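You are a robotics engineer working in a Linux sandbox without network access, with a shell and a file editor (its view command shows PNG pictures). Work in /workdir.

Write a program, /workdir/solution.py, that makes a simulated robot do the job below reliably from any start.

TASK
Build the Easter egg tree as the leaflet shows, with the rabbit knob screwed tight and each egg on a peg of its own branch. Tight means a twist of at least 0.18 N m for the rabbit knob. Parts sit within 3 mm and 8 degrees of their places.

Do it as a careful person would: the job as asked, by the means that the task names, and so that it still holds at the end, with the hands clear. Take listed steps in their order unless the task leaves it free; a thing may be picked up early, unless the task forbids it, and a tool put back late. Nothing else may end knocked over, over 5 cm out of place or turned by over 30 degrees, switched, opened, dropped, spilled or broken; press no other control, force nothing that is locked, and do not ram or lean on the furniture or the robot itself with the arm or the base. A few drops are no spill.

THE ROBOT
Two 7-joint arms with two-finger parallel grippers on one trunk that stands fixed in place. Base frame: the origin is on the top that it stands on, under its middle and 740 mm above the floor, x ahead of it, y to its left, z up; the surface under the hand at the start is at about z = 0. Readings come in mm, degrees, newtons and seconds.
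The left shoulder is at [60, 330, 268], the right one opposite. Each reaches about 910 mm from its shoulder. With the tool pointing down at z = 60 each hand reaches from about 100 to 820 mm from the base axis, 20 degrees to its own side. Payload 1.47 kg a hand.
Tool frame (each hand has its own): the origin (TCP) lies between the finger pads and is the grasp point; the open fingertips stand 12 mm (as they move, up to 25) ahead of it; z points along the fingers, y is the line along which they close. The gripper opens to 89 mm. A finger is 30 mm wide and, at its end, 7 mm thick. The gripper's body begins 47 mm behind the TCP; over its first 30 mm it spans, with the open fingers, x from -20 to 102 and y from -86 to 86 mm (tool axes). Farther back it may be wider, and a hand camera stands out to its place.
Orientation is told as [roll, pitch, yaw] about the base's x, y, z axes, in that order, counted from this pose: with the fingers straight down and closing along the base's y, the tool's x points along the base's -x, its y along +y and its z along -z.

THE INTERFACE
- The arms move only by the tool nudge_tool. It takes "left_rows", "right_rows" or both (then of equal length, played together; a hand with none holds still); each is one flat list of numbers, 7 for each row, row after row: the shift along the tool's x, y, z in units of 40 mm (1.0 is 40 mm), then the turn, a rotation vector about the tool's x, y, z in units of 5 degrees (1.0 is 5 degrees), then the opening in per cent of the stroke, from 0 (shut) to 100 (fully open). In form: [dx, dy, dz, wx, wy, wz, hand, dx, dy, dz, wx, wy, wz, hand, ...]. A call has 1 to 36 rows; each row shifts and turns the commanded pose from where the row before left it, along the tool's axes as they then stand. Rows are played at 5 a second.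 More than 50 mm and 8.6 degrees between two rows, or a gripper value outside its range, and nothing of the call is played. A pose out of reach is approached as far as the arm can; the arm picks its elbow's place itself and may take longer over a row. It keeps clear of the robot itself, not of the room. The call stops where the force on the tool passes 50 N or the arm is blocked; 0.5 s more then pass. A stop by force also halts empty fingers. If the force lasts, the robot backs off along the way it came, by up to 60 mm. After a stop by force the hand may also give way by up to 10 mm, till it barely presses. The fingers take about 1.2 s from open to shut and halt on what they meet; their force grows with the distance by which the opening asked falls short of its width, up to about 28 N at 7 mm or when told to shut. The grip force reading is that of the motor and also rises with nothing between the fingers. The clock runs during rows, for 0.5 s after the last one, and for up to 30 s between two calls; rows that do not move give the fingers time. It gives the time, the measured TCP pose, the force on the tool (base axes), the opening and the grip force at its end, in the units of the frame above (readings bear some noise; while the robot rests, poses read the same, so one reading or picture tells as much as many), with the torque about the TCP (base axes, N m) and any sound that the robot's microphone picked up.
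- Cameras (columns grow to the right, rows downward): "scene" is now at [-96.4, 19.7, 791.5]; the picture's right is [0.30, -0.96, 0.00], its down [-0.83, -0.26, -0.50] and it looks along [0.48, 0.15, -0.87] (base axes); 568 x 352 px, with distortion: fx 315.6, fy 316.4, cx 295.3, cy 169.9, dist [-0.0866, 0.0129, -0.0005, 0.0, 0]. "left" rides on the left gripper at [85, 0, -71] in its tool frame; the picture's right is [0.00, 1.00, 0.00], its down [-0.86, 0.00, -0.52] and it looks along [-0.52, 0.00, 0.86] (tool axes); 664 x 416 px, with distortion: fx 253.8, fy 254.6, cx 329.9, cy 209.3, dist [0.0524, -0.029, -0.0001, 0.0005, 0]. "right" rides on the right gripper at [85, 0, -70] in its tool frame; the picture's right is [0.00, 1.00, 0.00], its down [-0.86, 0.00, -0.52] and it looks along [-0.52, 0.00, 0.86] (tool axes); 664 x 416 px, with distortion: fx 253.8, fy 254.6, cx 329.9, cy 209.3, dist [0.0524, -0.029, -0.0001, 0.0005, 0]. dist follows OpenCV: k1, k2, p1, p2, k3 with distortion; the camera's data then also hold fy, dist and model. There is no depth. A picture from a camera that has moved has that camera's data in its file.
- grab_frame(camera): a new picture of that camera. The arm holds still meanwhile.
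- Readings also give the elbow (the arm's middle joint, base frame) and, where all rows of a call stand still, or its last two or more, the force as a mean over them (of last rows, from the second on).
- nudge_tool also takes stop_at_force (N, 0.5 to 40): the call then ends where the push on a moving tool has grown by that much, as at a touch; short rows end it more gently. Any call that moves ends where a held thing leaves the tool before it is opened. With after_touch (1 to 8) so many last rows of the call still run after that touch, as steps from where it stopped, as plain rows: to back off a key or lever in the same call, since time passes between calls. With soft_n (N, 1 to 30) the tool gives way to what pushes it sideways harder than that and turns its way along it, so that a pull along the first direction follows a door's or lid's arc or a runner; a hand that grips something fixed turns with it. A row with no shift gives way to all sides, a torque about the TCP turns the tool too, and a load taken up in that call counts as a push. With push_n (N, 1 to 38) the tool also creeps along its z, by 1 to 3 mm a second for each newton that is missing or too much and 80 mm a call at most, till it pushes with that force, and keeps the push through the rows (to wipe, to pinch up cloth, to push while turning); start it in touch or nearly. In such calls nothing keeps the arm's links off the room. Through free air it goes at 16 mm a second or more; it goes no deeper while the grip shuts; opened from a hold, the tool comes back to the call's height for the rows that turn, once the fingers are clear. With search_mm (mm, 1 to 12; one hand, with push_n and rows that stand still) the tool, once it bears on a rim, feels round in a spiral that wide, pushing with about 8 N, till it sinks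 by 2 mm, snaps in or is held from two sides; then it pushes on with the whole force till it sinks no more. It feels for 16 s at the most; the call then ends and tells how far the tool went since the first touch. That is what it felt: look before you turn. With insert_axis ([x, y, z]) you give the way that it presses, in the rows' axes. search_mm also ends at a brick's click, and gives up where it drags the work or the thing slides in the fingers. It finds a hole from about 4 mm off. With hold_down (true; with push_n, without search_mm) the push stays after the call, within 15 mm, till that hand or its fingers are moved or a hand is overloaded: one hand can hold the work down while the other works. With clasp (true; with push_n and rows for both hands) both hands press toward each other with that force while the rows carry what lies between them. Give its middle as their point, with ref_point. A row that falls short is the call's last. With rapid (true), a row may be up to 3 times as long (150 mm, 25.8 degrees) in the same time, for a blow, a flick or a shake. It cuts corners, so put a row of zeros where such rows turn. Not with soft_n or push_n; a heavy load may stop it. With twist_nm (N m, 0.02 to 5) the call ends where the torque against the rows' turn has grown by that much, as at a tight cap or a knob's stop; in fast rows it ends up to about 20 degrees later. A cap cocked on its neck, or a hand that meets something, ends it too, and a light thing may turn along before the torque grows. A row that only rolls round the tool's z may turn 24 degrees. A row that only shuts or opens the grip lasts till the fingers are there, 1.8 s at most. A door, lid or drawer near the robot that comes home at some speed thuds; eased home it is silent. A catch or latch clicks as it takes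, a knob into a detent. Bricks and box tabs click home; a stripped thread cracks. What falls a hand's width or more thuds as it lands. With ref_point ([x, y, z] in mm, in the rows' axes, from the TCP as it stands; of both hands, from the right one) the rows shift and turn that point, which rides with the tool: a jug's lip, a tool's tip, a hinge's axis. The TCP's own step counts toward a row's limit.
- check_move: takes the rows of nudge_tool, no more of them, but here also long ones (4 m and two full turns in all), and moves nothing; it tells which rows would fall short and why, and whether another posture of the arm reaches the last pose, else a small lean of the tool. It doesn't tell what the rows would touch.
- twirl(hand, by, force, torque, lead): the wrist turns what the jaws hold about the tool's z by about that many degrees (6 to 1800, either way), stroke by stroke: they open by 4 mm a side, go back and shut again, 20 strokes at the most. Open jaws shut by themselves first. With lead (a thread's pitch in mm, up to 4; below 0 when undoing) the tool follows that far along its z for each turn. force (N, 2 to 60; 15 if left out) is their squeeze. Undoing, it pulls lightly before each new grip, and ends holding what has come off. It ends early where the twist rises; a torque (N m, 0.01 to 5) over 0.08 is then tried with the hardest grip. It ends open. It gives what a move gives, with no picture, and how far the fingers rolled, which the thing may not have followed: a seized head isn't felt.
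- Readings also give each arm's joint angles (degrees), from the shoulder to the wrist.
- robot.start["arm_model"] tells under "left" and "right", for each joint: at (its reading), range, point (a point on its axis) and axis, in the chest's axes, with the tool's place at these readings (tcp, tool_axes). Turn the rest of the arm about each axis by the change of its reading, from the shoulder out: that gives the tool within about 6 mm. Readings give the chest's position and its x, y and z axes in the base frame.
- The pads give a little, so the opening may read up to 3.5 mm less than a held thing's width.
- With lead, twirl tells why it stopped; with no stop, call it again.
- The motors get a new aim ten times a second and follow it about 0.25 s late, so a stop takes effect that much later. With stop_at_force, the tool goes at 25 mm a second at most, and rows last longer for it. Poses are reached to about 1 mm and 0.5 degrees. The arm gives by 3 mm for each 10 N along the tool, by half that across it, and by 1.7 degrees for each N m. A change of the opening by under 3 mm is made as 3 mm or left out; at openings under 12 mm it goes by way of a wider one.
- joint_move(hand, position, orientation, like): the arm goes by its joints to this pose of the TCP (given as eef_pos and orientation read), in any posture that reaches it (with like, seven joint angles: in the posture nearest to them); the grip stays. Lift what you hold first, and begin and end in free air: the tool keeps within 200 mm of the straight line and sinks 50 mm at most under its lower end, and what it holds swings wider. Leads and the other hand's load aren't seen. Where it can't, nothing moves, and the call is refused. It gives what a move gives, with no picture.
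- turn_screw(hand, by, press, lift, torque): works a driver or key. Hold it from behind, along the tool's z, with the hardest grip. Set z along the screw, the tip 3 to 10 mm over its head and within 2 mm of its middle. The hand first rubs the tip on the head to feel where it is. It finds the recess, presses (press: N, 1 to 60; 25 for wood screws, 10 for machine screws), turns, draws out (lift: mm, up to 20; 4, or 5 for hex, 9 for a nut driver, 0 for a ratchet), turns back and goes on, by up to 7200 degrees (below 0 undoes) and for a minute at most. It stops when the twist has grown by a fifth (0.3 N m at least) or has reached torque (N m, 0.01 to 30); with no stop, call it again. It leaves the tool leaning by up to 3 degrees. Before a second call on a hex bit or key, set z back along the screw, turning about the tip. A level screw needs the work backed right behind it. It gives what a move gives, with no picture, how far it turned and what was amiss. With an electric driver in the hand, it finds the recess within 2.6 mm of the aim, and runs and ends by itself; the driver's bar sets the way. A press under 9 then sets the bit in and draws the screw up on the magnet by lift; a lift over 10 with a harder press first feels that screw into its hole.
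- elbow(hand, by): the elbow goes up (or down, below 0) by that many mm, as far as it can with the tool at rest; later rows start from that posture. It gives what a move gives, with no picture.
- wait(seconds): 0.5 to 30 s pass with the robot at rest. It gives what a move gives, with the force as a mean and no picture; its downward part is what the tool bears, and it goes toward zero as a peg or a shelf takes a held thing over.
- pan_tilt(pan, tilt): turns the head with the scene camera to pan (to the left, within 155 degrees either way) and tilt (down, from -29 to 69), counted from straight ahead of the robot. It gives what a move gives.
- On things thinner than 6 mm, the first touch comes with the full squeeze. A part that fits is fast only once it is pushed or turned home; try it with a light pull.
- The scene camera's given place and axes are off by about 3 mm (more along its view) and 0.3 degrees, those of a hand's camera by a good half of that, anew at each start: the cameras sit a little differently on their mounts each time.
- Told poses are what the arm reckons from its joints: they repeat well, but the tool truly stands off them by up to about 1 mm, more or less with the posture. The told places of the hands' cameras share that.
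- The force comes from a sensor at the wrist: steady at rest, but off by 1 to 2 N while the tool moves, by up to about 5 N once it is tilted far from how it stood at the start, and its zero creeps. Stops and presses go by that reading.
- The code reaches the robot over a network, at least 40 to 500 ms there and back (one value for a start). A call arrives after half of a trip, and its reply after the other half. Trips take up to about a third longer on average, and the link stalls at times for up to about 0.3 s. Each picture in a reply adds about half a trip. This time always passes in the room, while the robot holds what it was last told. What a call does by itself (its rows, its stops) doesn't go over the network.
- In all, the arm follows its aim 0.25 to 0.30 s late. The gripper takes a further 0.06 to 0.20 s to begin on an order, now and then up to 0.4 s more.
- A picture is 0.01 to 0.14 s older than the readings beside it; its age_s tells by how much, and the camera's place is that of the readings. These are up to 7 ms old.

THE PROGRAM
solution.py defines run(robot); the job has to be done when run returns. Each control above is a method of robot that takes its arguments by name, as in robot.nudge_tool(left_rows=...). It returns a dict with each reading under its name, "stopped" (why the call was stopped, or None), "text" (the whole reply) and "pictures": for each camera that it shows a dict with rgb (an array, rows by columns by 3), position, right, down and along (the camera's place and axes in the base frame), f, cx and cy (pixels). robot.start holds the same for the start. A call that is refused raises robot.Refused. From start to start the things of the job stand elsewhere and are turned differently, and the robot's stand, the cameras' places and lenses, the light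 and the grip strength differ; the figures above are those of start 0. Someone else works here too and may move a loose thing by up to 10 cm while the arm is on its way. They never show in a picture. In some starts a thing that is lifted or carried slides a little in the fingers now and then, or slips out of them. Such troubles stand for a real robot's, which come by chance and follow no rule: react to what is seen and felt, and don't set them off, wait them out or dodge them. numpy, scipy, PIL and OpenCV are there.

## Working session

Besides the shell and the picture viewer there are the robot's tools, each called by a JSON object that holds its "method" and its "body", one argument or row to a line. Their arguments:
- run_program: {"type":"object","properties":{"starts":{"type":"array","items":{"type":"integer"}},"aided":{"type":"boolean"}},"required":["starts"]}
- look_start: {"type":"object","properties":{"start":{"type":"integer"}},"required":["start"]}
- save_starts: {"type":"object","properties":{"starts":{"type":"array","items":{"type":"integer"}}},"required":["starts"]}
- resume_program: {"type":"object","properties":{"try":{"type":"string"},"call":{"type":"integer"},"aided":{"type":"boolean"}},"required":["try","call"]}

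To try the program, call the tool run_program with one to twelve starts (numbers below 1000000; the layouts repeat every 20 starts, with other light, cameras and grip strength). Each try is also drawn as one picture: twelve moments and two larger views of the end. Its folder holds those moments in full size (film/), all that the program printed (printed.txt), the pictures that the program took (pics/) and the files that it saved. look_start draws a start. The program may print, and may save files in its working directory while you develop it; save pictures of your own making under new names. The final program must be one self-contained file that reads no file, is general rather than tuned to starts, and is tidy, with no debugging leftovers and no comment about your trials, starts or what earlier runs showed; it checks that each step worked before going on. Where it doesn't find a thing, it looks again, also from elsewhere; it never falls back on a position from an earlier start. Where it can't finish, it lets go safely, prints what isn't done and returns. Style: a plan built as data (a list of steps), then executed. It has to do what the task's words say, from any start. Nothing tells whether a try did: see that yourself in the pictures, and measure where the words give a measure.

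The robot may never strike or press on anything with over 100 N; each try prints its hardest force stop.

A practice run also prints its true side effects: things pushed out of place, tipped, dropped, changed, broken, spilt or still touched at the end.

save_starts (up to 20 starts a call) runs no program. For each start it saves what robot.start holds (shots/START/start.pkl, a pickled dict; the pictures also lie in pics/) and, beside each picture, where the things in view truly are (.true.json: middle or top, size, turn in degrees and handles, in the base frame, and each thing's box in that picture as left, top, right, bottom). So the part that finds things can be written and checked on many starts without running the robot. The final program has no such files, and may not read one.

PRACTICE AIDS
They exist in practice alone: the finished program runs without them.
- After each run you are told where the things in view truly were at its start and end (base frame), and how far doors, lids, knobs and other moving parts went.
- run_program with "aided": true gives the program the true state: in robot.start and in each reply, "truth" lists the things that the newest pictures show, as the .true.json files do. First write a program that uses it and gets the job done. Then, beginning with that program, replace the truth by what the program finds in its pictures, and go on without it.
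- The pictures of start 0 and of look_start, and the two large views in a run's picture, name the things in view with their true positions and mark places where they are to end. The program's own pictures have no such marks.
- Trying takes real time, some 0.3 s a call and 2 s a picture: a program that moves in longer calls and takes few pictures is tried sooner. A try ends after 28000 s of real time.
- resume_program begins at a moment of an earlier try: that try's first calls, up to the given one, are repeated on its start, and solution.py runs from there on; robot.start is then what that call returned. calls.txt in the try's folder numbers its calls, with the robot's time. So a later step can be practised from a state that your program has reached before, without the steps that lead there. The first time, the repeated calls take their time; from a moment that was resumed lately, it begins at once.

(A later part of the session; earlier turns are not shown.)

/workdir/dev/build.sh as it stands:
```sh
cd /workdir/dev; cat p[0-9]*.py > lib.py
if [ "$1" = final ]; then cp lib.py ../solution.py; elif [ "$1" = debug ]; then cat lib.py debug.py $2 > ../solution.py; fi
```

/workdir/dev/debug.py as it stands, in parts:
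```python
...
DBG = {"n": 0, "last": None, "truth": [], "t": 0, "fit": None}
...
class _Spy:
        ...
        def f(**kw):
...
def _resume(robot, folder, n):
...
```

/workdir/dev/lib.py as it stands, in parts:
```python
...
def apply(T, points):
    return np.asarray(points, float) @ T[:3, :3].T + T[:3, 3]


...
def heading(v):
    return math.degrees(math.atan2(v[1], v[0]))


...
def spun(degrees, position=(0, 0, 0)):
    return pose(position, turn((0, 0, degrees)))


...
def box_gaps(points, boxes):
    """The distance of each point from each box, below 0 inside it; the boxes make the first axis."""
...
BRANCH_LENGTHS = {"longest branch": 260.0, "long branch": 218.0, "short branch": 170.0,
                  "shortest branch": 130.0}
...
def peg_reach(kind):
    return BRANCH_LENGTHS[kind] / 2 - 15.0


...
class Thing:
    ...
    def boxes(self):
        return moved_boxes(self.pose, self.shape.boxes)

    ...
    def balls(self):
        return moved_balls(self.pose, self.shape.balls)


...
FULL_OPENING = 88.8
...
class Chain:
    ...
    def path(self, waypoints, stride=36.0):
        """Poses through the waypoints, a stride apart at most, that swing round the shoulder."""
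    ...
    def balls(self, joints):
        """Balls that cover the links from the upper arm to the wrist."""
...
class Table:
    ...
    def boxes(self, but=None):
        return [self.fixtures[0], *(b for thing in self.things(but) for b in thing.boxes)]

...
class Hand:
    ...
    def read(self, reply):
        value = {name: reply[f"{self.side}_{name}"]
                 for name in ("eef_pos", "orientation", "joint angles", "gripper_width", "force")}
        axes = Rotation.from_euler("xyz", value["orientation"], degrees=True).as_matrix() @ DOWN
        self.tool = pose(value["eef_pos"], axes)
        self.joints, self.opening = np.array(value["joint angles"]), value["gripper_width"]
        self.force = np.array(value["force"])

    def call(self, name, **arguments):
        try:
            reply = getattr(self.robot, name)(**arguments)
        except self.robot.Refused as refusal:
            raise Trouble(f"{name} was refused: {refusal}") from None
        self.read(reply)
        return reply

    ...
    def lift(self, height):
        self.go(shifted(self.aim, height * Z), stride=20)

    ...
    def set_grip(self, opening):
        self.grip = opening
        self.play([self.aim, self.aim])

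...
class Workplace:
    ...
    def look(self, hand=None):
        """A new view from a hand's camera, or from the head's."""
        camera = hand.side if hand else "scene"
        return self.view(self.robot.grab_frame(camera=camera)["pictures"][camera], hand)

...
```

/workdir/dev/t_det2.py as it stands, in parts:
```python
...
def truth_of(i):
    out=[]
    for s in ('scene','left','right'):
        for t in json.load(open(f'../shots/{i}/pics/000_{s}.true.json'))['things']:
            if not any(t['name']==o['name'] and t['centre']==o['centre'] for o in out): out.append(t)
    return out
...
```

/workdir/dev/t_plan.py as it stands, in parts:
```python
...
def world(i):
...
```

View /workdir/runs/018_start3/film.png

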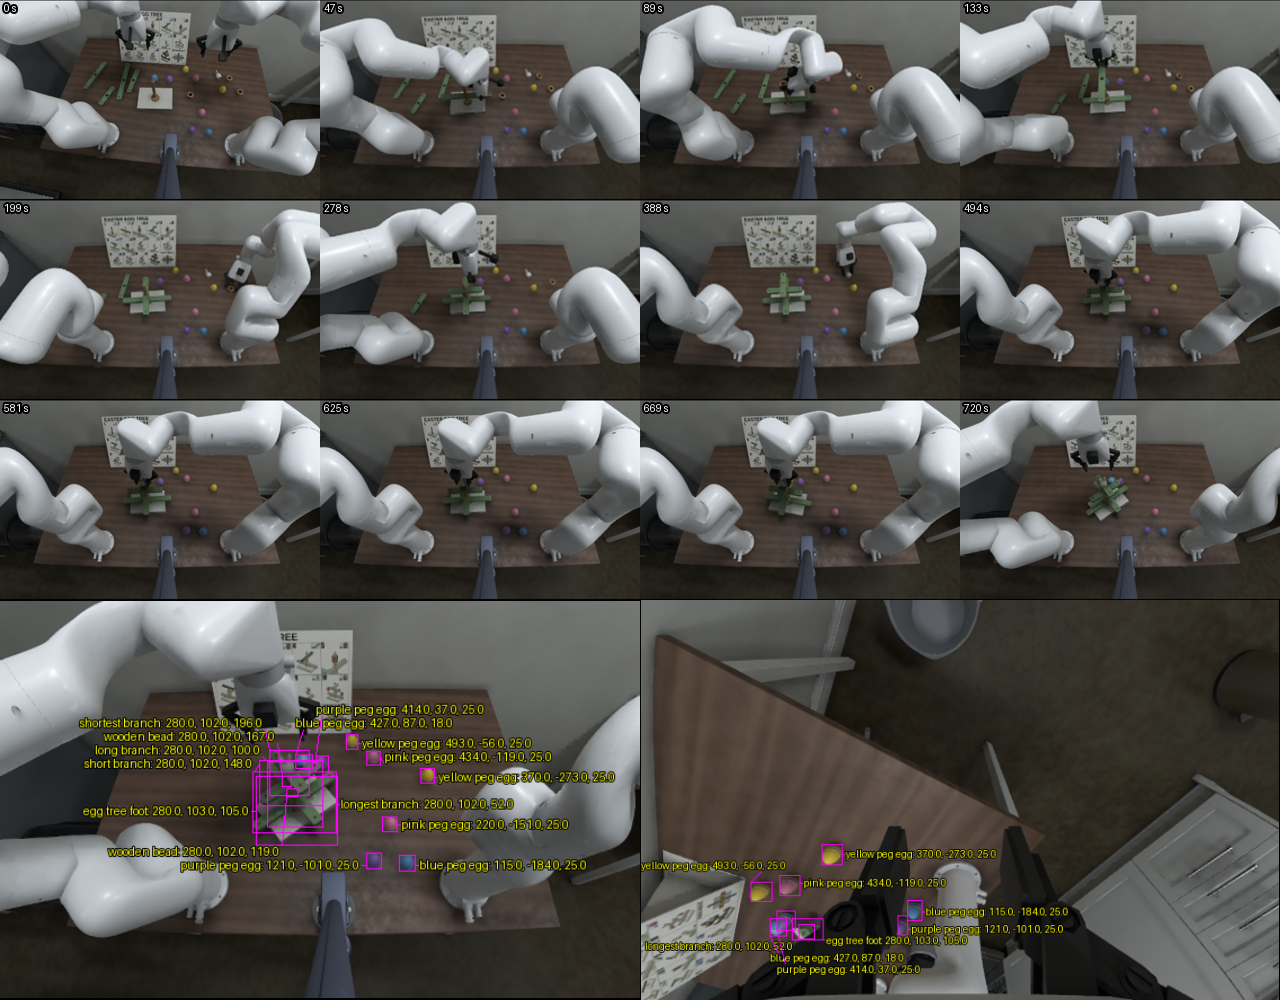

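```bash
cd /workdir/dev; ls ../runs; cat e6.py; grep -v "lag\|picture\|STATE" ../runs/016_start3/log.txt | cut -c1-300 | tail -42
```

```text
003_start13
004_start0
005_start0
006_start0
007_start0
008_start0
009_start0
010_start0
011_start0
012_start0
013_start0
014_start0
015_start1
015_start2
015_start3
016_start3
017_start8
018_start3
def _roll(hand, degrees, step, pre=(), **o):
    n = math.ceil(abs(degrees) / step); g = 100 * hand.grip / FULL_OPENING
    rows = [0, 0, 0, 0, 0, 0, g] + [0, 0, 0, 0, 0, degrees / n / 5, g] * n
    r = hand.call("nudge_tool", **{hand.side + "_rows": rows}, **o); hand.aim = hand.tool
    return r
def _run(robot):
    b = _resume(robot, FROM[0], FROM[1]); place = PLAN[8].place
    knob = b.table.built[place]
    move = b.planner.best_move(knob, fitting_grasps(knob.kind), [knob.pose], HOVER)
    hand, rise = move.hand, b.approach(move)
    view = b.look(hand); b.measure_tree(view)
    tool = pose(knob.pose[:3, 3] + 3 * Z, move.pick[:3, :3] @ move.grasp[:3, :3].T) @ move.grasp
    b.close_in(hand, knob, tool, rise)
    for k in range(12):
        hand.set_grip(0)
        r = _roll(hand, 180, 15, push_n=6, twist_nm=0.08)
        if r["stopped"]: break
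        hand.set_grip(42)
        _roll(hand, -180, 23)
        if k % 3 == 2: b.look(hand); print("*", _truth("foot"))
    b.look(hand); print("*", _truth("foot"))
    for k in range(16):
        r = _roll(hand, 4, 2, push_n=12)
        print("* M", r[hand.side + "_moment"], r[hand.side + "_orientation"], r[hand.side + "_force"])
        if k % 2: b.look(hand); print("*", _truth("foot|shortest"))
def _truth(word):
    return [(t["name"], t["centre"], t["yaw"], t["tilt"]) for t in DBG["truth"] or [] if any(w in t["name"] for w in word.split("|"))]
* #207 stopped in row 4 (left hand): the torque grew by the amount asked; the commanded pose is now the measured one
* [('egg tree foot', [291.0, 106.0, 105.0], 86.0, 0)]
  #209 t=565 nudge l n=3 {'push_n': 12} p=[288.8, 106.6, 222.7] o=[0.2, 0.1, 158.8] F=[-1.7, 1.7, 13.5] M=[0.09, 0.02, 0.05] w=31.6 q=[35, -30, 8, 145, 5, 64, 19] 
* M [0.09, 0.02, 0.05] [0.2, 0.1, 158.8] [-1.7, 1.7, 13.5]
  #210 t=567 nudge l n=3 {'push_n': 12} p=[288.9, 106.7, 222.7] o=[0.3, 0.0, 154.7] F=[-1.3, 0.9, 11.2] M=[-0.13, 0.02, 0.05] w=31.6 q=[36, -30, 8, 145, 4, 64, 15] 
* M [-0.13, 0.02, 0.05] [0.3, 0.0, 154.7] [-1.3, 0.9, 11.2]
* [('egg tree foot', [291.0, 106.0, 105.0], 86.0, 0), ('shortest branch', [291.0, 106.0, 196.0], -7.0, 0)]
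  #212 t=569 nudge l n=3 {'push_n': 12} p=[289.1, 107.0, 222.7] o=[0.2, 0.1, 151.0] F=[-2.0, 3.3, 13.1] M=[0.11, 0.1, 0.25] w=31.6 q=[36, -30, 7, 145, 4, 64, 12] 
* M [0.11, 0.1, 0.25] [0.2, 0.1, 151.0] [-2.0, 3.3, 13.1]
  #213 t=570 nudge l n=3 {'push_n': 12} p=[289.2, 107.1, 222.8] o=[0.2, 0.3, 147.1] F=[-1.7, 2.7, 12.0] M=[0.05, 0.07, 0.22] w=31.6 q=[37, -30, 6, 146, 4, 64, 8] 
* M [0.05, 0.07, 0.22] [0.2, 0.3, 147.1] [-1.7, 2.7, 12.0]
* [('egg tree foot', [291.0, 106.0, 105.0], 86.0, 0), ('shortest branch', [291.0, 106.0, 196.0], -9.0, 0)]
  #215 t=573 nudge l n=3 {'push_n': 12} p=[289.3, 107.2, 222.8] o=[0.1, 0.3, 143.0] F=[-1.7, 3.3, 12.2] M=[0.01, 0.04, 0.18] w=31.6 q=[38, -30, 6, 146, 3, 64, 4] 
* M [0.01, 0.04, 0.18] [0.1, 0.3, 143.0] [-1.7, 3.3, 12.2]
  #216 t=574 nudge l n=3 {'push_n': 12} p=[289.5, 107.4, 222.8] o=[0.2, 0.3, 138.8] F=[-0.6, 3.1, 12.1] M=[0.12, 0.13, 0.18] w=31.6 q=[38, -30, 5, 146, 3, 64, 0] 
* M [0.12, 0.13, 0.18] [0.2, 0.3, 138.8] [-0.6, 3.1, 12.1]
* [('egg tree foot', [292.0, 106.0, 105.0], 86.0, 0), ('shortest branch', [292.0, 106.0, 196.0], -9.0, 0)]
  #218 t=576 nudge l n=3 {'push_n': 12} p=[289.6, 107.5, 222.8] o=[0.2, 0.2, 134.9] F=[-1.4, 2.9, 12.0] M=[0.08, 0.1, 0.17] w=31.6 q=[39, -30, 4, 145, 3, 64, -3] 
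* M [0.08, 0.1, 0.17] [0.2, 0.2, 134.9] [-1.4, 2.9, 12.0]
  #219 t=578 nudge l n=3 {'push_n': 12} p=[289.8, 107.6, 222.8] o=[0.2, 0.3, 130.7] F=[-1.0, 3.3, 12.1] M=[0.04, 0.11, 0.17] w=31.6 q=[40, -30, 4, 146, 2, 64, -7] 
* M [0.04, 0.11, 0.17] [0.2, 0.3, 130.7] [-1.0, 3.3, 12.1]
* [('egg tree foot', [292.0, 106.0, 105.0], 86.0, 0), ('shortest branch', [292.0, 106.0, 196.0], -9.0, 0)]
  #221 t=580 nudge l n=3 {'push_n': 12} p=[289.9, 107.6, 222.8] o=[0.1, 0.3, 127.1] F=[1.6, 2.8, 11.1] M=[0.01, 0.1, 0.18] w=31.6 q=[40, -30, 3, 146, 2, 64, -11] 
* M [0.01, 0.1, 0.18] [0.1, 0.3, 127.1] [1.6, 2.8, 11.1]
  #222 t=581 nudge l n=3 {'push_n': 12} p=[290.0, 107.8, 222.8] o=[0.1, 0.3, 123.2] F=[1.5, 2.4, 11.3] M=[0.05, 0.08, 0.17] w=31.6 q=[41, -30, 2, 146, 2, 64, -14] 
* M [0.05, 0.08, 0.17] [0.1, 0.3, 123.2] [1.5, 2.4, 11.3]
* [('egg tree foot', [292.0, 106.0, 105.0], 86.0, 0), ('shortest branch', [292.0, 106.0, 196.0], -9.0, 0)]
  #224 t=584 nudge l n=3 {'push_n': 12} p=[290.1, 107.8, 222.8] o=[0.1, 0.4, 119.2] F=[2.3, 3.3, 11.4] M=[0.07, 0.15, 0.18] w=31.6 q=[42, -30, 2, 146, 1, 64, -18] 
* M [0.07, 0.15, 0.18] [0.1, 0.4, 119.2] [2.3, 3.3, 11.4]
  #225 t=585 nudge l n=3 {'push_n': 12} p=[290.5, 107.8, 222.8] o=[0.2, 0.1, 115.0] F=[0.0, 6.2, 13.2] M=[-0.02, -0.02, 0.17] w=31.6 q=[43, -29, 1, 145, 1, 64, -22] 
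* M [-0.02, -0.02, 0.17] [0.2, 0.1, 115.0] [0.0, 6.2, 13.2]
* [('egg tree foot', [291.0, 105.0, 105.0], 86.0, 0), ('shortest branch', [292.0, 105.0, 196.0], -9.0, 0)]
  #227 t=587 nudge l n=3 {'push_n': 12} p=[290.6, 107.9, 222.8] o=[0.1, 0.3, 111.2] F=[1.8, 5.4, 11.7] M=[0.09, 0.19, 0.17] w=31.6 q=[43, -30, 0, 145, 0, 64, -25] 
* M [0.09, 0.19, 0.17] [0.1, 0.3, 111.2] [1.8, 5.4, 11.7]
  #228 t=589 nudge l n=3 {'push_n': 12} p=[290.8, 107.8, 222.8] o=[0.0, 0.3, 107.2] F=[2.3, 2.6, 11.2] M=[0.05, 0.2, 0.18] w=31.6 q=[44, -30, 0, 145, 0, 64, -29] 
* M [0.05, 0.2, 0.18] [0.0, 0.3, 107.2] [2.3, 2.6, 11.2]
* [('egg tree foot', [291.0, 105.0, 105.0], 86.0, 0), ('shortest branch', [291.0, 105.0, 196.0], -9.0, 0)]
  #230 t=591 nudge l n=3 {'push_n': 12} p=[290.8, 107.7, 222.8] o=[0.0, 0.3, 103.3] F=[4.1, 2.0, 10.7] M=[0.04, 0.14, 0.18] w=31.6 q=[45, -30, -1, 145, 0, 64, -32] 
* M [0.04, 0.14, 0.18] [0.0, 0.3, 103.3] [4.1, 2.0, 10.7]
  #231 t=592 nudge l n=3 {'push_n': 12} p=[291.0, 107.7, 222.8] o=[0.1, 0.3, 99.0] F=[3.8, 3.7, 12.2] M=[0.14, -0.03, 0.19] w=31.3 q=[46, -30, -2, 145, -1, 64, -36] 
* M [0.14, -0.03, 0.19] [0.1, 0.3, 99.0] [3.8, 3.7, 12.2]
* [('egg tree foot', [291.0, 105.0, 105.0], 86.0, 0), ('shortest branch', [291.0, 105.0, 196.0], -9.0, 0)]
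```

```bash
cd /workdir/dev; grep -h -i "twirl" ../runs/014*/log.txt ../runs/014*/printed.txt | cut -c1-420 | head; grep -v "lag\|picture\|STATE" ../runs/018_start3/log.txt | cut -c1-300 | sed -n 18,40p
```

```text
  #139 t=392 twirl r n=0 {'by': 1800, 'force': 20, 'torque': 0.26, 'lead': 1.0} p=[414.0, 140.6, 231.1] o=[0.6, 0.4, 73.7] F=[-0.6, 0.0, 0.6] M=[0.01, -0.1, 0.02] w=47.3 q=[57, 24, -5, 85, 2, 72, 158] fingers rolled: 1000.0 | strokes: 7
  #140 t=456 twirl r n=0 {'by': 1800, 'force': 20, 'torque': 0.26, 'lead': 1.0} p=[413.4, 140.7, 228.7] o=[0.0, -0.3, 73.5] F=[-0.3, 0.0, 0.6] M=[0.0, -0.04, 0.01] w=47.3 q=[55, 23, -2, 86, 1, 70, 159] fingers rolled: 900.0 | strokes: 6
  #141 t=492 twirl r n=0 {'by': 1800, 'force': 20, 'torque': 0.26, 'lead': 1.0} p=[414.0, 140.6, 228.2] o=[-0.4, -0.3, 167.2] F=[-0.4, 0.2, 0.7] M=[-0.01, -0.04, 0.01] w=46.8 q=[44, 23, 12, 87, -4, 70, 68] fingers rolled: 261.0 | strokes: 4 | stopped: the twist at the wrist rose to the torque asked for
  #165 t=411 nudge r n=14  p=[511.1, -260.1, 360.4] o=[0.2, 0.1, -75.0] F=[-0.2, -0.1, -0.5] M=[0.05, -0.02, 0.0] w=47.3 q=[-8, -4, 16, 100, 1, 84, -97] 
  #166 t=415 joint r n=0  p=[505.5, -234.9, 360.3] o=[-0.1, 0.0, 135.3] F=[0.3, -0.2, -0.9] M=[0.06, 0.05, 0.0] w=47.3 q=[3, -4, 9, 100, 1, 84, 56] 
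  #167 t=419 nudge r n=12  p=[504.6, -235.2, 121.1] o=[0.5, 0.0, 135.0] F=[0.2, -0.5, -0.6] M=[0.1, 0.05, 0.0] w=88.7 q=[3, 6, 9, 129, -2, 46, 58] 
   seen pink egg 433.7 -117.2; rabbit knob 505.4 -234.3; yellow egg 369.6 -272.2
  #169 t=422 nudge r n=4  p=[504.8, -234.7, 101.5] o=[0.1, 0.3, 134.9] F=[0.1, -0.1, -0.1] M=[0.04, 0.03, 0.01] w=47.3 q=[3, 8, 9, 130, -2, 42, 59] 
  #170 t=426 nudge r n=16 {'stop_at_force': 5} p=[504.3, -234.5, 29.2] o=[0.0, -0.2, 134.9] F=[0.3, -0.6, -0.7] M=[0.11, 0.05, 0.01] w=47.3 q=[4, 18, 8, 132, -4, 31, 60] 
  #171 t=428 nudge r n=2  p=[504.5, -234.5, 29.4] o=[0.0, -0.2, 134.9] F=[0.4, -0.6, 0.1] M=[0.13, 0.04, 0.0] w=31.6 q=[4, 18, 8, 132, -4, 31, 60] 
  #172 t=430 nudge r n=6  p=[504.8, -234.6, 121.4] o=[0.0, -0.2, 134.9] F=[0.1, -0.1, -0.8] M=[0.05, 0.02, 0.0] w=31.6 q=[3, 6, 9, 129, -1, 45, 58] 
  #173 t=435 nudge r n=20  p=[286.2, 107.1, 260.3] o=[0.1, -0.2, -177.1] F=[0.0, -0.2, -0.7] M=[0.06, 0.01, 0.0] w=31.6 q=[30, 4, 34, 108, -2, 69, 61] 
 R #174 foot s=0.95 n=66 k=2 moved [-2.2 -0.2] -0.6 err [0.4 0.8] -1.2
 L #174 load s=0.60 n=63 k=245 moved [ 0.6 -0.   0.8  0.1 -0.3 -0. ] err None None
  #175 t=439 nudge r n=2  p=[283.2, 107.1, 257.4] o=[0.1, -0.2, -177.1] F=[0.2, -0.5, -0.9] M=[0.1, 0.04, 0.0] w=31.6 q=[30, 4, 34, 108, -2, 69, 62] 
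  #176 t=441 nudge r n=5 {'stop_at_force': 4} p=[282.8, 106.7, 244.0] o=[0.1, 0.3, -177.1] F=[0.1, -0.2, -0.7] M=[0.06, 0.03, 0.0] w=31.6 q=[30, 4, 34, 110, -3, 66, 62] 
  #177 t=444 nudge r n=16 {'stop_at_force': 3.0} p=[282.7, 106.5, 236.6] o=[0.2, 0.3, -177.1] F=[-0.5, -0.8, -0.5] M=[0.08, 0.0, 0.0] w=31.6 q=[30, 4, 34, 111, -3, 65, 62] stopped in row 8 (right hand): TOUCH
  #178 t=445 nudge r n=3  p=[281.7, 106.0, 241.0] o=[0.1, -0.2, -177.1] F=[0.1, -0.2, -1.0] M=[0.05, 0.02, 0.0] w=31.6 q=[30, 4, 34, 111, -2, 66, 62] 
  #179 t=448 nudge r n=14 {'stop_at_force': 3.0} p=[282.4, 105.6, 233.6] o=[0.1, 0.3, -177.1] F=[0.0, -0.7, -0.3] M=[0.06, -0.03, -0.01] w=31.6 q=[30, 4, 34, 112, -3, 65, 62] stopped in row 8 (right hand): TOUCH
 D #179 True [-0.5 -0.2  8.4][-0.6 -0.6  0.2] [-0.8 -1.1  5.4][-0.1 -0.5  0.7]
  #180 t=450 nudge r n=2  p=[281.5, 105.8, 233.6] o=[0.1, 0.3, -177.1] F=[0.1, -0.3, -0.3] M=[0.08, 0.03, 0.01] w=47.3 q=[30, 4, 34, 112, -3, 65, 62] 
  #181 t=455 nudge r n=19  p=[283.8, 106.1, 230.2] o=[0.0, 0.1, -42.2] F=[-0.4, -0.3, -0.6] M=[0.07, -0.04, 0.0] w=47.3 q=[25, 5, 39, 112, -3, 64, -72] 
  #182 t=464 twirl r n=0 {'by': 150, 'force': 20, 'torque': 0.26, 'lead': 1.0} p=[284.5, 105.6, 229.8] o=[0.2, -0.1, 167.6] F=[0.3, -0.7, -0.4] M=[0.13, 0.06, 0.0] w=45.5 q=[32, 5, 32, 112, -3, 64, 77] fingers rolled: 150.0 | strokes: 2
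* #182 fingers rolled: 150.0 | strokes: 2
* [('egg tree foot', [284.0, 106.0, 105.0], 94.0, 0), ('rabbit knob', [284.0, 106.0, 233.0], -178.0, 0)]
  #184 t=470 nudge r n=21  p=[284.4, 105.4, 229.5] o=[0.0, 0.2, -42.0] F=[0.1, -0.4, -0.5] M=[0.09, 0.03, 0.01] w=45.5 q=[26, 5, 38, 112, -3, 64, -73] 
```

```bash
cd /workdir/dev; sed -n '220,226p' ../runs/018_start3/calls.txt | cut -c1-160; cat > e9.py <<'E'
def _truth(word):
    return [(t["name"][-6:], t["centre"], t["yaw"]) for t in DBG["truth"] or [] if any(w in t["name"] for w in word.split("|"))]
def _roll(hand, degrees, n=1, dz=0.0, **o):
    g = 100 * hand.grip / FULL_OPENING
    rows = [0, 0, dz / 40 / n, 0, 0, degrees / n / 5, g] * n + [0, 0, 0, 0, 0, 0, g] * 2
    r = hand.call("nudge_tool", **{hand.side + "_rows": rows}, **o); hand.aim = hand.tool
    print("* yaw", r[hand.side + "_orientation"][2], "z", r[hand.side + "_eef_pos"][2], "Mz", r[hand.side + "_moment"][2], "F", r[hand.side + "_force"], "g", r[hand.side + "_grasp_force"], o)
    return r
def _tr(b): b.robot.grab_frame(camera="scene"); print("*", _truth("foot|knob"))
def _run(robot):
    b = _resume(robot, "015_start3", 149); DBG["n"] = 223
    hand = b.hands[1]; hand.read(robot.start); hand.aim = hand.tool
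    r = hand.call("twirl", hand=hand.side, by=150, force=20, torque=0.07, lead=1.0); hand.aim = hand.tool; _tr(b)
    hand.grip = 47
    _roll(hand, -120, 8)
    hand.set_grip(0); _roll(hand, 0)
    for k in range(12):
        _roll(hand, 2)
        if k % 3 == 2: _tr(b)
    _roll(hand, 0, dz=2)
    for k in range(9):
        _roll(hand, 2)
        if k % 3 == 2: _tr(b)
    for k in range(9):
        _roll(hand, 2, push_n=6)
        if k % 3 == 2: _tr(b)
    hand.set_grip(47); hand.lift(50); b.look(hand); _tr(b)
E
sh build.sh debug e9.py
```

```text
220 644.5 s nudge_tool
221 653.4 s twirl
222 653.8 s grab_frame
223 659.1 s nudge_tool
224 668.5 s twirl
225 668.9 s grab_frame
226 674.3 s nudge_tool
```

{"method": "resume_program", "body": {
  "try": "018_start3",
  "call": 223,
  "aided": true
}}

```text
start 3: the program ran to its end; ended at 741 s after 50 calls; force stops 0; side effects: none; picture: runs/019_start3/film.png
truly, at the start (base frame, mm): egg tree foot middle [282.0, 106.0, 105.0], turned 94.0 degrees; longest branch middle [389.0, 312.0, 13.0], turned 0.0 degrees; wooden bead middle [315.0, -87.0, 17.0], turned -93.0 degrees; pink peg egg middle [220.0, -151.0, 25.0], turned -4.0 degrees; pink peg egg middle [434.0, -119.0, 25.0], turned -157.0 degrees; long branch middle [415.0, 502.0, 13.0], turned 161.0 degrees; wooden bead middle [448.0, -318.0, 17.0], turned 115.0 degrees; blue peg egg middle [115.0, -184.0, 25.0], turned 121.0 degrees; blue peg egg middle [414.0, 125.0, 25.0], turned 175.0 degrees; short branch middle [393.0, 253.0, 13.0], turned -8.0 degrees; wooden bead middle [359.0, -371.0, 17.0], turned 47.0 degrees; yellow peg egg middle [370.0, -273.0, 25.0], turned 175.0 degrees; yellow peg egg middle [493.0, -56.0,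 25.0], turned 88.0 degrees; shortest branch middle [279.0, 387.0, 13.0], turned -23.0 degrees; purple peg egg middle [414.0, 37.0, 25.0], turned 126.0 degrees; purple peg egg middle [121.0, -101.0, 25.0], turned -152.0 degrees
truly, at the end (base frame, mm): egg tree foot middle [283.0, 104.0, 105.0], turned 93.0 degrees; longest branch middle [283.0, 105.0, 52.0], turned -88.0 degrees; pink peg egg middle [220.0, -151.0, 25.0], turned -4.0 degrees; pink peg egg middle [434.0, -119.0, 25.0], turned -157.0 degrees; long branch middle [283.0, 105.0, 100.0], turned -178.0 degrees; wooden bead middle [283.0, 105.0, 167.0], turned -162.0 degrees; blue peg egg middle [115.0, -184.0, 25.0], turned 121.0 degrees; blue peg egg middle [414.0, 125.0, 25.0], turned 175.0 degrees; short branch middle [283.0, 105.0, 148.0], turned -89.0 degrees; wooden bead middle [282.0, 105.0, 119.0], turned 103.0 degrees; yellow peg egg middle [370.0, -273.0, 25.0], turned 175.0 degrees; yellow peg egg middle [493.0, -56.0, 25.0], turned 88.0 degrees; shortest branch middle [283.0, 105.0, 196.0], turned 1.0 degrees; purple peg egg middle [414.0, 37.0, 25.0], turned 126.0 degrees; purple peg egg middle [121.0, -101.0, 25.0], turned -152.0 degrees; rabbit knob middle [283.0, 104.0, 227.0], turned -62.0 degrees

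0 steps done; t=739 cpu=0
```

```bash
cd /workdir/dev; grep "^\*" ../runs/019_start3/log.txt | cut -c1-200; grep twirl ../runs/019_start3/log.txt | cut -c1-400
```

```text
* #224 fingers rolled: 38.0 | strokes: 2 | stopped: the twist at the wrist rose to the torque asked for
* [('e foot', [283.0, 104.0, 105.0], 93.0), ('t knob', [283.0, 104.0, 227.0], -15.0)]
* yaw 68.3 z 231.8 Mz 0.0 F [0.3, -0.5, -0.4] g 0.0 {}
* yaw 68.2 z 232.0 Mz -0.02 F [2.3, -1.5, -0.2] g 27.4 {}
* yaw 66.4 z 231.9 Mz 0.04 F [1.5, -0.6, 0.1] g 28.1 {}
* yaw 64.3 z 231.9 Mz 0.0 F [0.9, -0.6, -0.4] g 28.0 {}
* yaw 62.0 z 231.8 Mz 0.0 F [0.7, -0.2, -0.3] g 27.7 {}
* [('e foot', [283.0, 104.0, 105.0], 93.0), ('t knob', [283.0, 104.0, 227.0], -16.0)]
* yaw 60.0 z 231.7 Mz 0.02 F [0.6, -0.4, -0.7] g 27.9 {}
* yaw 58.4 z 231.7 Mz 0.04 F [0.9, -0.6, -0.4] g 27.6 {}
* yaw 56.5 z 231.7 Mz 0.06 F [1.0, -0.6, -0.5] g 27.9 {}
* [('e foot', [283.0, 104.0, 105.0], 93.0), ('t knob', [283.0, 104.0, 227.0], -18.0)]
* yaw 54.2 z 231.6 Mz 0.08 F [0.2, -0.5, -0.6] g 27.3 {}
* yaw 52.4 z 231.6 Mz 0.06 F [0.5, -0.5, -0.3] g 27.5 {}
* yaw 50.4 z 231.6 Mz 0.08 F [0.4, -0.7, -0.8] g 28.3 {}
* [('e foot', [283.0, 104.0, 105.0], 93.0), ('t knob', [283.0, 104.0, 227.0], -23.0)]
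* yaw 48.3 z 231.6 Mz 0.06 F [0.8, -0.6, -0.2] g 27.9 {}
* yaw 46.4 z 231.5 Mz 0.07 F [0.8, -1.1, 0.0] g 27.9 {}
* yaw 44.5 z 231.5 Mz 0.07 F [0.4, -1.3, 0.1] g 28.4 {}
* [('e foot', [283.0, 104.0, 105.0], 93.0), ('t knob', [283.0, 104.0, 227.0], -29.0)]
* yaw 44.4 z 231.5 Mz 0.0 F [-0.5, -3.7, 4.6] g 27.9 {}
* yaw 42.3 z 231.4 Mz 0.07 F [0.0, -2.2, 3.8] g 27.8 {}
* yaw 40.5 z 231.3 Mz 0.08 F [-0.4, -2.6, 3.9] g 28.0 {}
* yaw 38.3 z 231.2 Mz 0.12 F [0.0, -1.5, 2.6] g 28.1 {}
* [('e foot', [283.0, 104.0, 105.0], 93.0), ('t knob', [283.0, 104.0, 227.0], -34.0)]
* yaw 36.1 z 231.2 Mz 0.11 F [-0.4, -1.9, 2.5] g 28.1 {}
* yaw 34.3 z 231.2 Mz 0.06 F [0.0, -2.1, 2.6] g 27.6 {}
* yaw 32.1 z 231.2 Mz 0.11 F [2.5, -1.0, 2.7] g 28.4 {}
* [('e foot', [283.0, 104.0, 105.0], 93.0), ('t knob', [283.0, 104.0, 227.0], -40.0)]
* yaw 30.4 z 231.0 Mz 0.11 F [1.5, -2.0, 2.9] g 27.8 {}
* yaw 28.4 z 231.0 Mz 0.11 F [1.2, -1.8, 2.9] g 27.9 {}
* yaw 26.4 z 231.0 Mz 0.08 F [0.9, -1.3, 2.7] g 27.6 {}
* [('e foot', [283.0, 104.0, 105.0], 93.0), ('t knob', [283.0, 104.0, 227.0], -45.0)]
* yaw 24.3 z 231.0 Mz 0.09 F [-0.5, -3.8, 7.5] g 28.0 {'push_n': 6}
* yaw 22.4 z 230.9 Mz 0.11 F [-0.2, -4.2, 7.3] g 28.1 {'push_n': 6}
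* yaw 20.4 z 230.7 Mz 0.12 F [1.4, -2.8, 7.4] g 28.3 {'push_n': 6}
* [('e foot', [283.0, 104.0, 105.0], 93.0), ('t knob', [283.0, 104.0, 227.0], -51.0)]
* yaw 18.4 z 230.7 Mz 0.14 F [0.1, -4.6, 7.5] g 27.6 {'push_n': 6}
* yaw 16.4 z 230.6 Mz 0.11 F [0.2, -4.0, 8.0] g 27.9 {'push_n': 6}
* yaw 14.4 z 230.5 Mz 0.16 F [-0.1, -3.8, 7.6] g 27.7 {'push_n': 6}
* [('e foot', [283.0, 104.0, 105.0], 93.0), ('t knob', [283.0, 104.0, 227.0], -57.0)]
* yaw 12.5 z 230.5 Mz 0.16 F [1.3, -3.3, 7.1] g 27.7 {'push_n': 6}
* yaw 10.5 z 230.5 Mz 0.14 F [2.6, -2.2, 5.1] g 27.9 {'push_n': 6}
* yaw 8.6 z 230.5 Mz 0.16 F [0.8, -3.3, 5.6] g 28.3 {'push_n': 6}
* [('e foot', [283.0, 104.0, 105.0], 93.0), ('t knob', [283.0, 104.0, 227.0], -62.0)]
* [('e foot', [283.0, 104.0, 105.0], 93.0), ('t knob', [283.0, 104.0, 227.0], -62.0)]
  #224 t=674 twirl r n=0 {'by': 150, 'force': 20, 'torque': 0.07, 'lead': 1.0} p=[282.8, 104.0, 231.7] o=[0.1, 0.1, -51.7] F=[0.4, -0.4, -0.8] M=[0.09, 0.07, 0.0] w=46.4 q=[30, 4, 34, 112, -2, 64, -64] fingers rolled: 38.0 | strokes: 2 | stopped: the twist at the wrist rose to the torque asked for
```

```bash
cd /workdir/dev; sh build.sh; cat > t_foot.py <<'E'
from t_plan import *
for i in range(20):
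    tb,hands=world(i); f=tb.foot.pose
    pegs=[apply(f@spun(t),(e*peg_reach(k),0,0))[:2] for k,t in zip(BRANCH_LENGTHS,(0,90,0,90)) for e in (1,-1)]
    d=cdist(pegs,[h.chain.shoulder[:2] for h in hands]+[(0,0)])
    near=sorted((round(float(box_gaps(t.balls[:,:3],tb.foot.boxes[:1]).min()-t.balls[0,3])),t.kind) for t in tb.loose)[:3]
    print(i,f[:2,3].round(),round(heading(f[:3,0])),'col',d[:,:2].min(1).round()[:4],'mast',d[:,2].min().round(),'leaflet',tb.leaflet[:2],round(tb.leaflet[0]-max(p[0] for p in pegs)),near)
E
python3 t_foot.py
```

```text
0 [415. 142.] -96 col [457. 374. 490. 317.] mast 356.0 leaflet [530. 180.] 22 [(35, 'bead'), (82, 'short branch'), (91, 'yellow egg')]
1 [ 399. -111.] 12 col [513. 299. 446. 380.] mast 317.0 leaflet [ 540. -140.] 29 [(54, 'short branch'), (55, 'yellow egg'), (57, 'blue egg')]
2 [329.  10.] -90 col [351. 338. 484. 365.] mast 235.0 leaflet [485.  10.] 62 [(17, 'rabbit knob'), (24, 'yellow egg'), (34, 'pink egg')]
3 [282. 106.] 94 col [240. 395. 264. 383.] mast 213.0 leaflet [535. 155.] 159 [(40, 'short branch'), (42, 'purple egg'), (49, 'blue egg')]
4 [412.  98.] 42 col [464. 408. 332. 513.] mast 327.0 leaflet [540.  60.] 43 [(24, 'short branch'), (47, 'yellow egg'), (65, 'purple egg')]
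5 [391. 117.] -71 col [489. 311. 458. 343.] mast 314.0 leaflet [530. -40.] 50 [(20, 'longest branch'), (29, 'bead'), (39, 'short branch')]
6 [374.  71.] -81 col [439. 330. 475. 352.] mast 287.0 leaflet [540.  60.] 73 [(21, 'bead'), (54, 'bead'), (59, 'short branch')]
7 [375. 107.] -81 col [464. 317. 458. 326.] mast 297.0 leaflet [540.  55.] 72 [(26, 'short branch'), (46, 'bead'), (58, 'rabbit knob')]
8 [262. 208.] 169 col [134. 346. 283. 222.] mast 270.0 leaflet [535. 165.] 160 [(45, 'short branch'), (46, 'rabbit knob'), (100, 'blue egg')]
9 [350. -34.] -89 col [344. 381. 486. 354.] mast 258.0 leaflet [480. -40.] 36 [(32, 'blue egg'), (34, 'yellow egg'), (42, 'short branch')]
10 [323.  -6.] -89 col [338. 342. 483. 364.] mast 229.0 leaflet [485.  10.] 68 [(27, 'yellow egg'), (54, 'yellow egg'), (55, 'rabbit knob')]
11 [228. 157.] -47 col [356. 126. 261. 257.] mast 184.0 leaflet [535. 160.] 229 [(73, 'yellow egg'), (82, 'bead'), (84, 'short branch')]
12 [ 388. -130.] -92 col [335. 458. 466. 310.] mast 320.0 leaflet [ 540. -140.] 58 [(16, 'rabbit knob'), (26, 'purple egg'), (52, 'pink egg')]
13 [339. -15.] -102 col [326. 382. 474. 375.] mast 247.0 leaflet [540.  10.] 109 [(56, 'blue egg'), (67, 'pink egg'), (84, 'purple egg')]
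14 [324. 116.] -13 col [446. 242. 310. 390.] mast 255.0 leaflet [490. 115.] 54 [(42, 'short branch'), (44, 'bead'), (50, 'rabbit knob')]
15 [305.  89.] -9 col [442. 259. 299. 399.] mast 219.0 leaflet [540.  55.] 121 [(39, 'rabbit knob'), (42, 'bead'), (50, 'yellow egg')]
16 [ 383. -145.] -92 col [327. 444. 455. 297.] mast 322.0 leaflet [ 540. -140.] 63 [(30, 'shortest branch'), (31, 'bead'), (36, 'yellow egg')]
17 [416.  85.] -66 col [508. 339. 488. 391.] mast 333.0 leaflet [535.  30.] 33 [(82, 'short branch'), (86, 'blue egg'), (106, 'rabbit knob')]
18 [ 408. -123.] -89 col [362. 473. 489. 327.] mast 338.0 leaflet [ 495. -160.] -7 [(29, 'bead'), (37, 'blue egg'), (37, 'short branch')]
19 [379.  60.] -90 col [421. 355. 493. 351.] mast 291.0 leaflet [540.  60.] 67 [(19, 'rabbit knob'), (21, 'short branch'), (24, 'yellow egg')]
```

```bash
cd /workdir/dev; grep -h "^ L\|^ R" ../runs/015_start*/log.txt | cut -c1-170; python3 - <<'E'
import sys; sys.path.insert(0,'.')
from t_det2 import *
P=np.array([t['centre'][:2] for i in range(20) for t in truth_of(i)])
print(P.min(0),P.max(0))
for i in range(20):
    print(i,[(t['centre'][:2],t['yaw']) for t in truth_of(i) if 'knob' in t['name']])
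E
```

```text
 R #20 foot s=1.00 n=102 k=1 moved [-0.8  0.5] 0.0 err [0.  1.3] -0.2
 L #20 load s=0.84 n=159 k=1 moved [-0.8 -0.3 -0.2 -0.  -0.2 -0.1] err [ 0.4  0.6 -0.6] tilt 0 vs 0.1
 R #37 foot s=0.92 n=157 k=1 moved [-0.  -0.3] -0.1 err [-0.  1.] -0.3
 L #37 load s=0.83 n=84 k=14 moved [ 0.7 -0.1 -1.7 -0.   0.2 -0. ] err [ 2.7  0.9 -0.2] tilt 0 vs 0.1
 R #54 foot s=1.00 n=98 k=1 moved [-1.  -2.9] 0.1 err [-0.1 -0.9] -0.2
 L #54 load s=0.93 n=139 k=1 moved [-0.2 -0.2 -0.1 -0.   0.  -0.2] err [ 0.5 -0.2 -0.4] tilt 0 vs 0.4
 R #74 foot s=0.93 n=151 k=1 moved [-0.2  0.6] 0.1 err [-0.3 -0.3] -0.1
 L #74 load s=0.88 n=83 k=1 moved [-0.3 -0.1 -0.2  0.1 -1.7 -0.1] err [ 0.1 -0.7  0.2] tilt 0 vs 1.5
 R #91 foot s=0.96 n=92 k=1 moved [0.2 0.6] 0.1 err [-0.1  1.4] -0.0
 L #91 load s=0.87 n=174 k=1 moved [-1.  -0.1 -0.2 -0.  -0.   0. ] err [ 1.4  0.2 -0.1] tilt 0 vs 0.2
 R #121 foot s=0.87 n=91 k=1 moved [ 0.1 -0.4] 0.1 err [-0.  1.] 0.1
 L #121 load s=0.80 n=83 k=245 moved [-0.4  0.1 -0.4 -0.   0.1  0. ] err [1.9 0.6 0. ] tilt 0 vs 0.1
 R #138 foot s=0.97 n=72 k=2 moved [ 0.8 -3.5] 0.1 err [ 0.7 -2.5] 0.2
 L #138 load s=0.88 n=213 k=1 moved [-1.3 -0.  -0.2 -0.  -0.1  0.1] err [1.9 0.2 0.6] tilt 0 vs 0.4
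 L #156 load s=0.97 n=61 k=1 moved [-1.8 -0.1  0.5  0.   0.8  0. ] err None None
 R #17 foot s=1.00 n=100 k=1 moved [0.9 0.3] 0.4 err [-0.1  0.4] 0.2
 L #17 load s=0.81 n=159 k=1 moved [ 0.7  0.  -0.4  0.   0.1  0.2] err [ 0.2 -0.1  0.9] tilt 0 vs 0.1
 R #34 foot s=0.80 n=154 k=3 moved [-0.  -0.6] -0.2 err [-0.1  0.8] 0.0
 L #34 load s=0.89 n=79 k=1 moved [ 0.4 -0.  -1.1  0.  -1.5 -0. ] err [0.4 0.2 0.6] tilt 1 vs 1.7
 R #52 foot s=0.99 n=95 k=1 moved [-1.1  0.2] -0.1 err [-1.3  1. ] -0.1
 L #52 load s=0.88 n=137 k=1 moved [ 0.4 -0.4  0.2 -0.  -0.1  0.2] err [-0.7  0.  -0.3] tilt 0 vs 0.5
 R #70 foot s=0.92 n=154 k=1 moved [ 0.1 -0.4] 0.3 err [-1.2  0.6] 0.2
 L #70 load s=0.86 n=80 k=1 moved [ 0.6  0.  -1.  -0.1 -0.8  0.1] err [-0.4 -0.1  0.7] tilt 0 vs 0.7
 R #87 foot s=0.88 n=94 k=1 moved [0.6 0.5] -0.1 err [0.4 1.1] 0.2
 L #87 load s=0.73 n=161 k=245 moved [ 0.6 -0.1 -0.5 -0.1 -0.  -0.1] err [ 0.6 -0.   0.6] tilt 0 vs 0.2
 R #14 foot s=1.00 n=104 k=1 moved [ 2.5 -0.7] -0.3 err [ 0.8 -2.2] -0.5
 L #14 load s=0.89 n=175 k=1 moved [-1.   0.2  0.5 -0.   0.4 -0.1] err [1.1 0.8 0.1] tilt 0 vs 0.6
 R #31 foot s=0.80 n=158 k=1 moved [-0.6  0. ] -0.1 err [ 0.3 -2.2] -0.6
 L #31 load s=0.81 n=100 k=12 moved [ 0.1 -0.1  0.8 -0.1  4.2  0. ] err [-0.5  1.2 -0.7] tilt 0 vs 4.3
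 R #53 foot s=0.99 n=106 k=1 moved [3.  2.9] 0.0 err [2.3 0.7] -0.6
 L #53 load s=0.85 n=142 k=1 moved [-1.3  0.2  0.9  0.   0.6 -0.2] err [ 1.5  0.5 -0.3] tilt 0 vs 0.5
 R #83 foot s=0.81 n=134 k=1 moved [-2.6 -0.7] 0.1 err [-1.2  0.1] -0.5
 L #83 load s=0.93 n=81 k=5 moved [-0.8  0.   0.5 -0.1 -1.4  0.1] err [1.  0.6 0.1] tilt 0 vs 1.5
 R #101 foot s=0.99 n=93 k=1 moved [ 1.7 -2.1] 0.1 err [ 0.5 -2.1] -0.3
 L #101 load s=0.83 n=173 k=1 moved [-1.6 -0.1  0.4  0.1  0.3  0.1] err [ 0.9  0.8 -0.2] tilt 0 vs 0.5
 R #122 foot s=0.92 n=142 k=1 moved [-1.1  2.4] -0.1 err [-0.7  0.4] -0.5
 L #122 load s=0.93 n=102 k=1 moved [ 0.2 -0.1 -0.   0.2 -0.1 -0. ] err [0.7 0.8 0.1] tilt 0 vs 0.4
 R #139 foot s=0.99 n=69 k=2 moved [3.3 0.6] -0.2 err [2.6 1. ] -0.7
 L #139 load s=0.87 n=136 k=1 moved [-1.8 -0.1  0.4  0.   0.5  0.1] err [ 1.1  1.3 -0.5] tilt 0 vs 0.7
 L #160 load s=0.76 n=54 k=245 moved [ -4.6  -0.2   2.4   0.  -11.5   0. ] err None None
 R #174 foot s=0.99 n=67 k=2 moved [-2.8 -0.1] 0.2 err [-0.2  0.9] -0.5
 L #174 load s=0.60 n=63 k=245 moved [ 0.6 -0.1  0.4 -0.  -0.3 -0. ] err [ 0.5  0.9 -0.2] tilt 1 vs 1.1
 R #190 foot s=0.94 n=52 k=2 moved [ 3.5 -0.3] -0.6 err [3.4 1.6] -1.1
 R #195 foot s=0.71 n=65 k=3 moved [-0.6  4.7] -12.1 err [0.8 2.3] -0.2
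[  43. -618.] [672. 651.]
0 []
1 []
2 []
3 []
4 []
5 []
6 []
7 []
8 []
9 []
10 []
11 []
12 []
13 [([68.0, -196.0], 15.0)]
14 []
15 []
16 []
17 []
18 []
19 []
```

```bash
cd /workdir/dev; cat vt.py t_st.py t_load2.py t_det2.py m.py; ls ../runs/015_start3 | head -80 | tr '\n' ' '; ls ../runs/015_start3/pics | head -8
```

```text
import json,pickle,glob,sys,time
from PIL import Image
from lib import *
import tools
from tools import sheet, rot_of
np.set_printoptions(suppress=True,precision=2,linewidth=180)
def pic(png):
    d=json.load(open(png[:-4]+'.json'));d['rgb']=np.array(Image.open(png).convert('RGB'));return d
def toolpose(st,s): return pose(st[s+'_eef_pos'],rot_of(st[s+'_orientation']))
def draw(view,items,S=3,crop=None,gamma=.8):
    im=cv2.resize((255*(view.rgb/255)**gamma).astype(np.uint8),None,fx=S,fy=S,interpolation=cv2.INTER_CUBIC);allp=[]
    for T,pieces,boxes in items:
        for p in pieces:
            pts,n=outline(view,apply(T,p.points))
            if not len(pts): continue
            ok=view.shows(pts,[(m,h-.6) for m,h in moved_boxes(T,boxes)])
            for (u,v) in view.project(pts[ok]):
                cv2.circle(im,(int(((u+.5)*S-.5)*16),int(((v+.5)*S-.5)*16)),12,(255,0,0) if p.sharp else (0,0,255),-1,cv2.LINE_AA,4);allp.append((u,v))
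    if crop and not allp: return im[:crop*S,:crop*S]
    if crop and allp:
        c=np.clip(((np.min(allp,0)+np.max(allp,0))/2).astype(int),crop//2,view.size-crop//2);im=im[(c[1]-crop//2)*S:(c[1]+crop//2)*S,(c[0]-crop//2)*S:(c[0]+crop//2)*S]
    return im
import pickle, sys, time
from lib import *
import lib
class Fake:
    class Refused(Exception): pass
def state(folder,n):
    class U(pickle.Unpickler):
        def persistent_load(s,k): return Fake()
        def find_class(s,m,name): return getattr(lib,name) if name in ("Builder","Hand","Chain","Table","Planner","Thing","Shape","Piece","View","Move","Step","Place","Grasp","Obstacles") else super().find_class(m,name)
    b,name=U(open(f"/workdir/runs/{folder}/state{n:03d}.pkl","rb")).load()
    for t in [*b.table.things(), *(h.load for h in b.hands if h.load)]: t.shape = SHAPES[t.kind]
    return b
np.set_printoptions(suppress=True,precision=1,linewidth=200)
from t_load import *
def shape(c,ct,r=17):
    return SHAPES['bead']._replace(pieces=[Piece(lathe([(r-c,0),(r,c),(r,34-ct)]),'wood',True,5)])
ims=[]
for run,n in [('010',30)]+[('012',int(f[-7:-4])) for f in sorted(glob.glob('/workdir/runs/012_start0/v*.pkl'))[-3:]]:
    v,d=vload(f'/workdir/runs/{run}_start0',n); k,T=d['load']
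    print(run,n,[t['centre'] for t in d['truth'] if t['centre'][2]>100],'prior',(v.tool@T)[:3,3])
    for c,ct in ((1,1),(.5,1),(.8,.8)):
      for sig in ((3,.5,3,.5,2.5,.5),(3,.5,3,.5,.5,.5)):
        f=fit(T,shape(c,ct),[v.seen_from(v.tool)],sig,reach=2.5); print('  ',c,ct,sig[4],(v.tool@f.pose)[:3,3],np.degrees((v.tool@f.pose)[:2,2]),round(f.support,2))
    f=fit(T,shape(1,1),[v.seen_from(v.tool)],sig,reach=2.5)
    ims.append(draw(v,[(v.tool@f.pose,shape(1,1).pieces,[])],5,120))
sheet(ims,'/workdir/pics/z.png',2)
from t_det import *
NAME={'egg tree foot':'foot','wooden bead':'bead'}
def kind_of(n): return NAME.get(n,n.replace(' peg','').replace('wooden ',''))
def truth_of(i):
    out=[]
    for s in ('scene','left','right'):
        for t in json.load(open(f'../shots/{i}/pics/000_{s}.true.json'))['things']:
            if not any(t['name']==o['name'] and t['centre']==o['centre'] for o in out): out.append(t)
    return out
def compare(things,truth):
    msg=[];errs=[];left=list(things)
    for t in truth:
        k=kind_of(t['name']);c=[x for x in left if x.kind==k and np.linalg.norm(x.middle[:2]-t['centre'][:2])<25]
        if not c: msg.append(f"MISS {k} {t['centre']}");continue
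        x=c[0];left.remove(x);e=np.linalg.norm(x.middle[:2]-t['centre'][:2]);errs.append(e)
        if x.upright==(k=='rabbit knob'): msg.append(f'ATT {k} d={x.distance:.0f}')
        if x.shape.spins is not ALL_ROUND and abs((heading(x.pose[:3,0])-t['yaw']+90)%180-90)>3: msg.append(f'YAW {k}')
    return msg+[f'EXTRA {x.kind} {x.middle.round()} up={x.upright} d={x.distance:.0f}' for x in left],np.round(sorted(errs)[-3:],1)
if __name__=='__main__':
  for i in map(int,sys.argv[1:] or range(20)):
    st=pickle.load(open(f'../shots/{i}/start.pkl','rb'));V=views_of(st)
    tb=Table(find_leaflet(V.values()));t=time.time()
    for v in V.values(): tb.observe(v)
    print(i,len(tb.things()),round(time.time()-t,1),*compare(tb.things(),truth_of(i)))
import sys,glob
from PIL import Image
run=glob.glob('/workdir/runs/'+sys.argv[1]+'*')[0];ims=[]
for a in sys.argv[2:]:
    im=Image.open(glob.glob(f'{run}/d{a}*')[0]);w,h=im.size
    ims.append(im.crop((w//2-330,h//2-330,w//2+330,h//2+330)))
n=min(3,len(ims));S=Image.new('RGB',(660*n,660*((len(ims)+n-1)//n)))
for k,im in enumerate(ims): S.paste(im,(660*(k%n),660*(k//n)))
S.save('/workdir/pics/z.png')
calls.txt d014_foot.jpg d014_load.jpg d021_in.jpg d031_foot.jpg d031_load.jpg d043_in.jpg d053_foot.jpg d053_load.jpg d061_in.jpg d067_in.jpg d083_foot.jpg d083_load.jpg d090_in.jpg d101_foot.jpg d101_load.jpg d111_in.jpg d122_foot.jpg d122_load.jpg d128_in.jpg d139_foot.jpg d139_load.jpg d149_in.jpg d160_load.jpg d174_foot.jpg d174_load.jpg d185_in.jpg d190_foot.jpg d190_in.jpg d195_foot.jpg d195_in.jpg film film.png log.txt pics printed.txt solution.py state005.pkl state021.pkl state043.pkl state061.pkl state066.pkl state073.pkl state090.pkl state111.pkl state128.pkl state149.pkl state185.pkl state196.pkl state197.pkl v005.pkl v008.pkl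 v014.pkl v021.pkl v025.pkl v031.pkl v043.pkl v047.pkl v053.pkl v061.pkl v066.pkl v067.pkl v071.pkl v073.pkl v077.pkl v083.pkl v090.pkl v095.pkl v101.pkl v111.pkl v116.pkl v122.pkl v128.pkl v133.pkl v139.pkl v149.pkl v154.pkl v160.pkl v168.pkl v174.pkl 000_left.json
000_left.png
000_right.json
000_right.png
000_scene.json
000_scene.png
007_scene.json
007_scene.png
```

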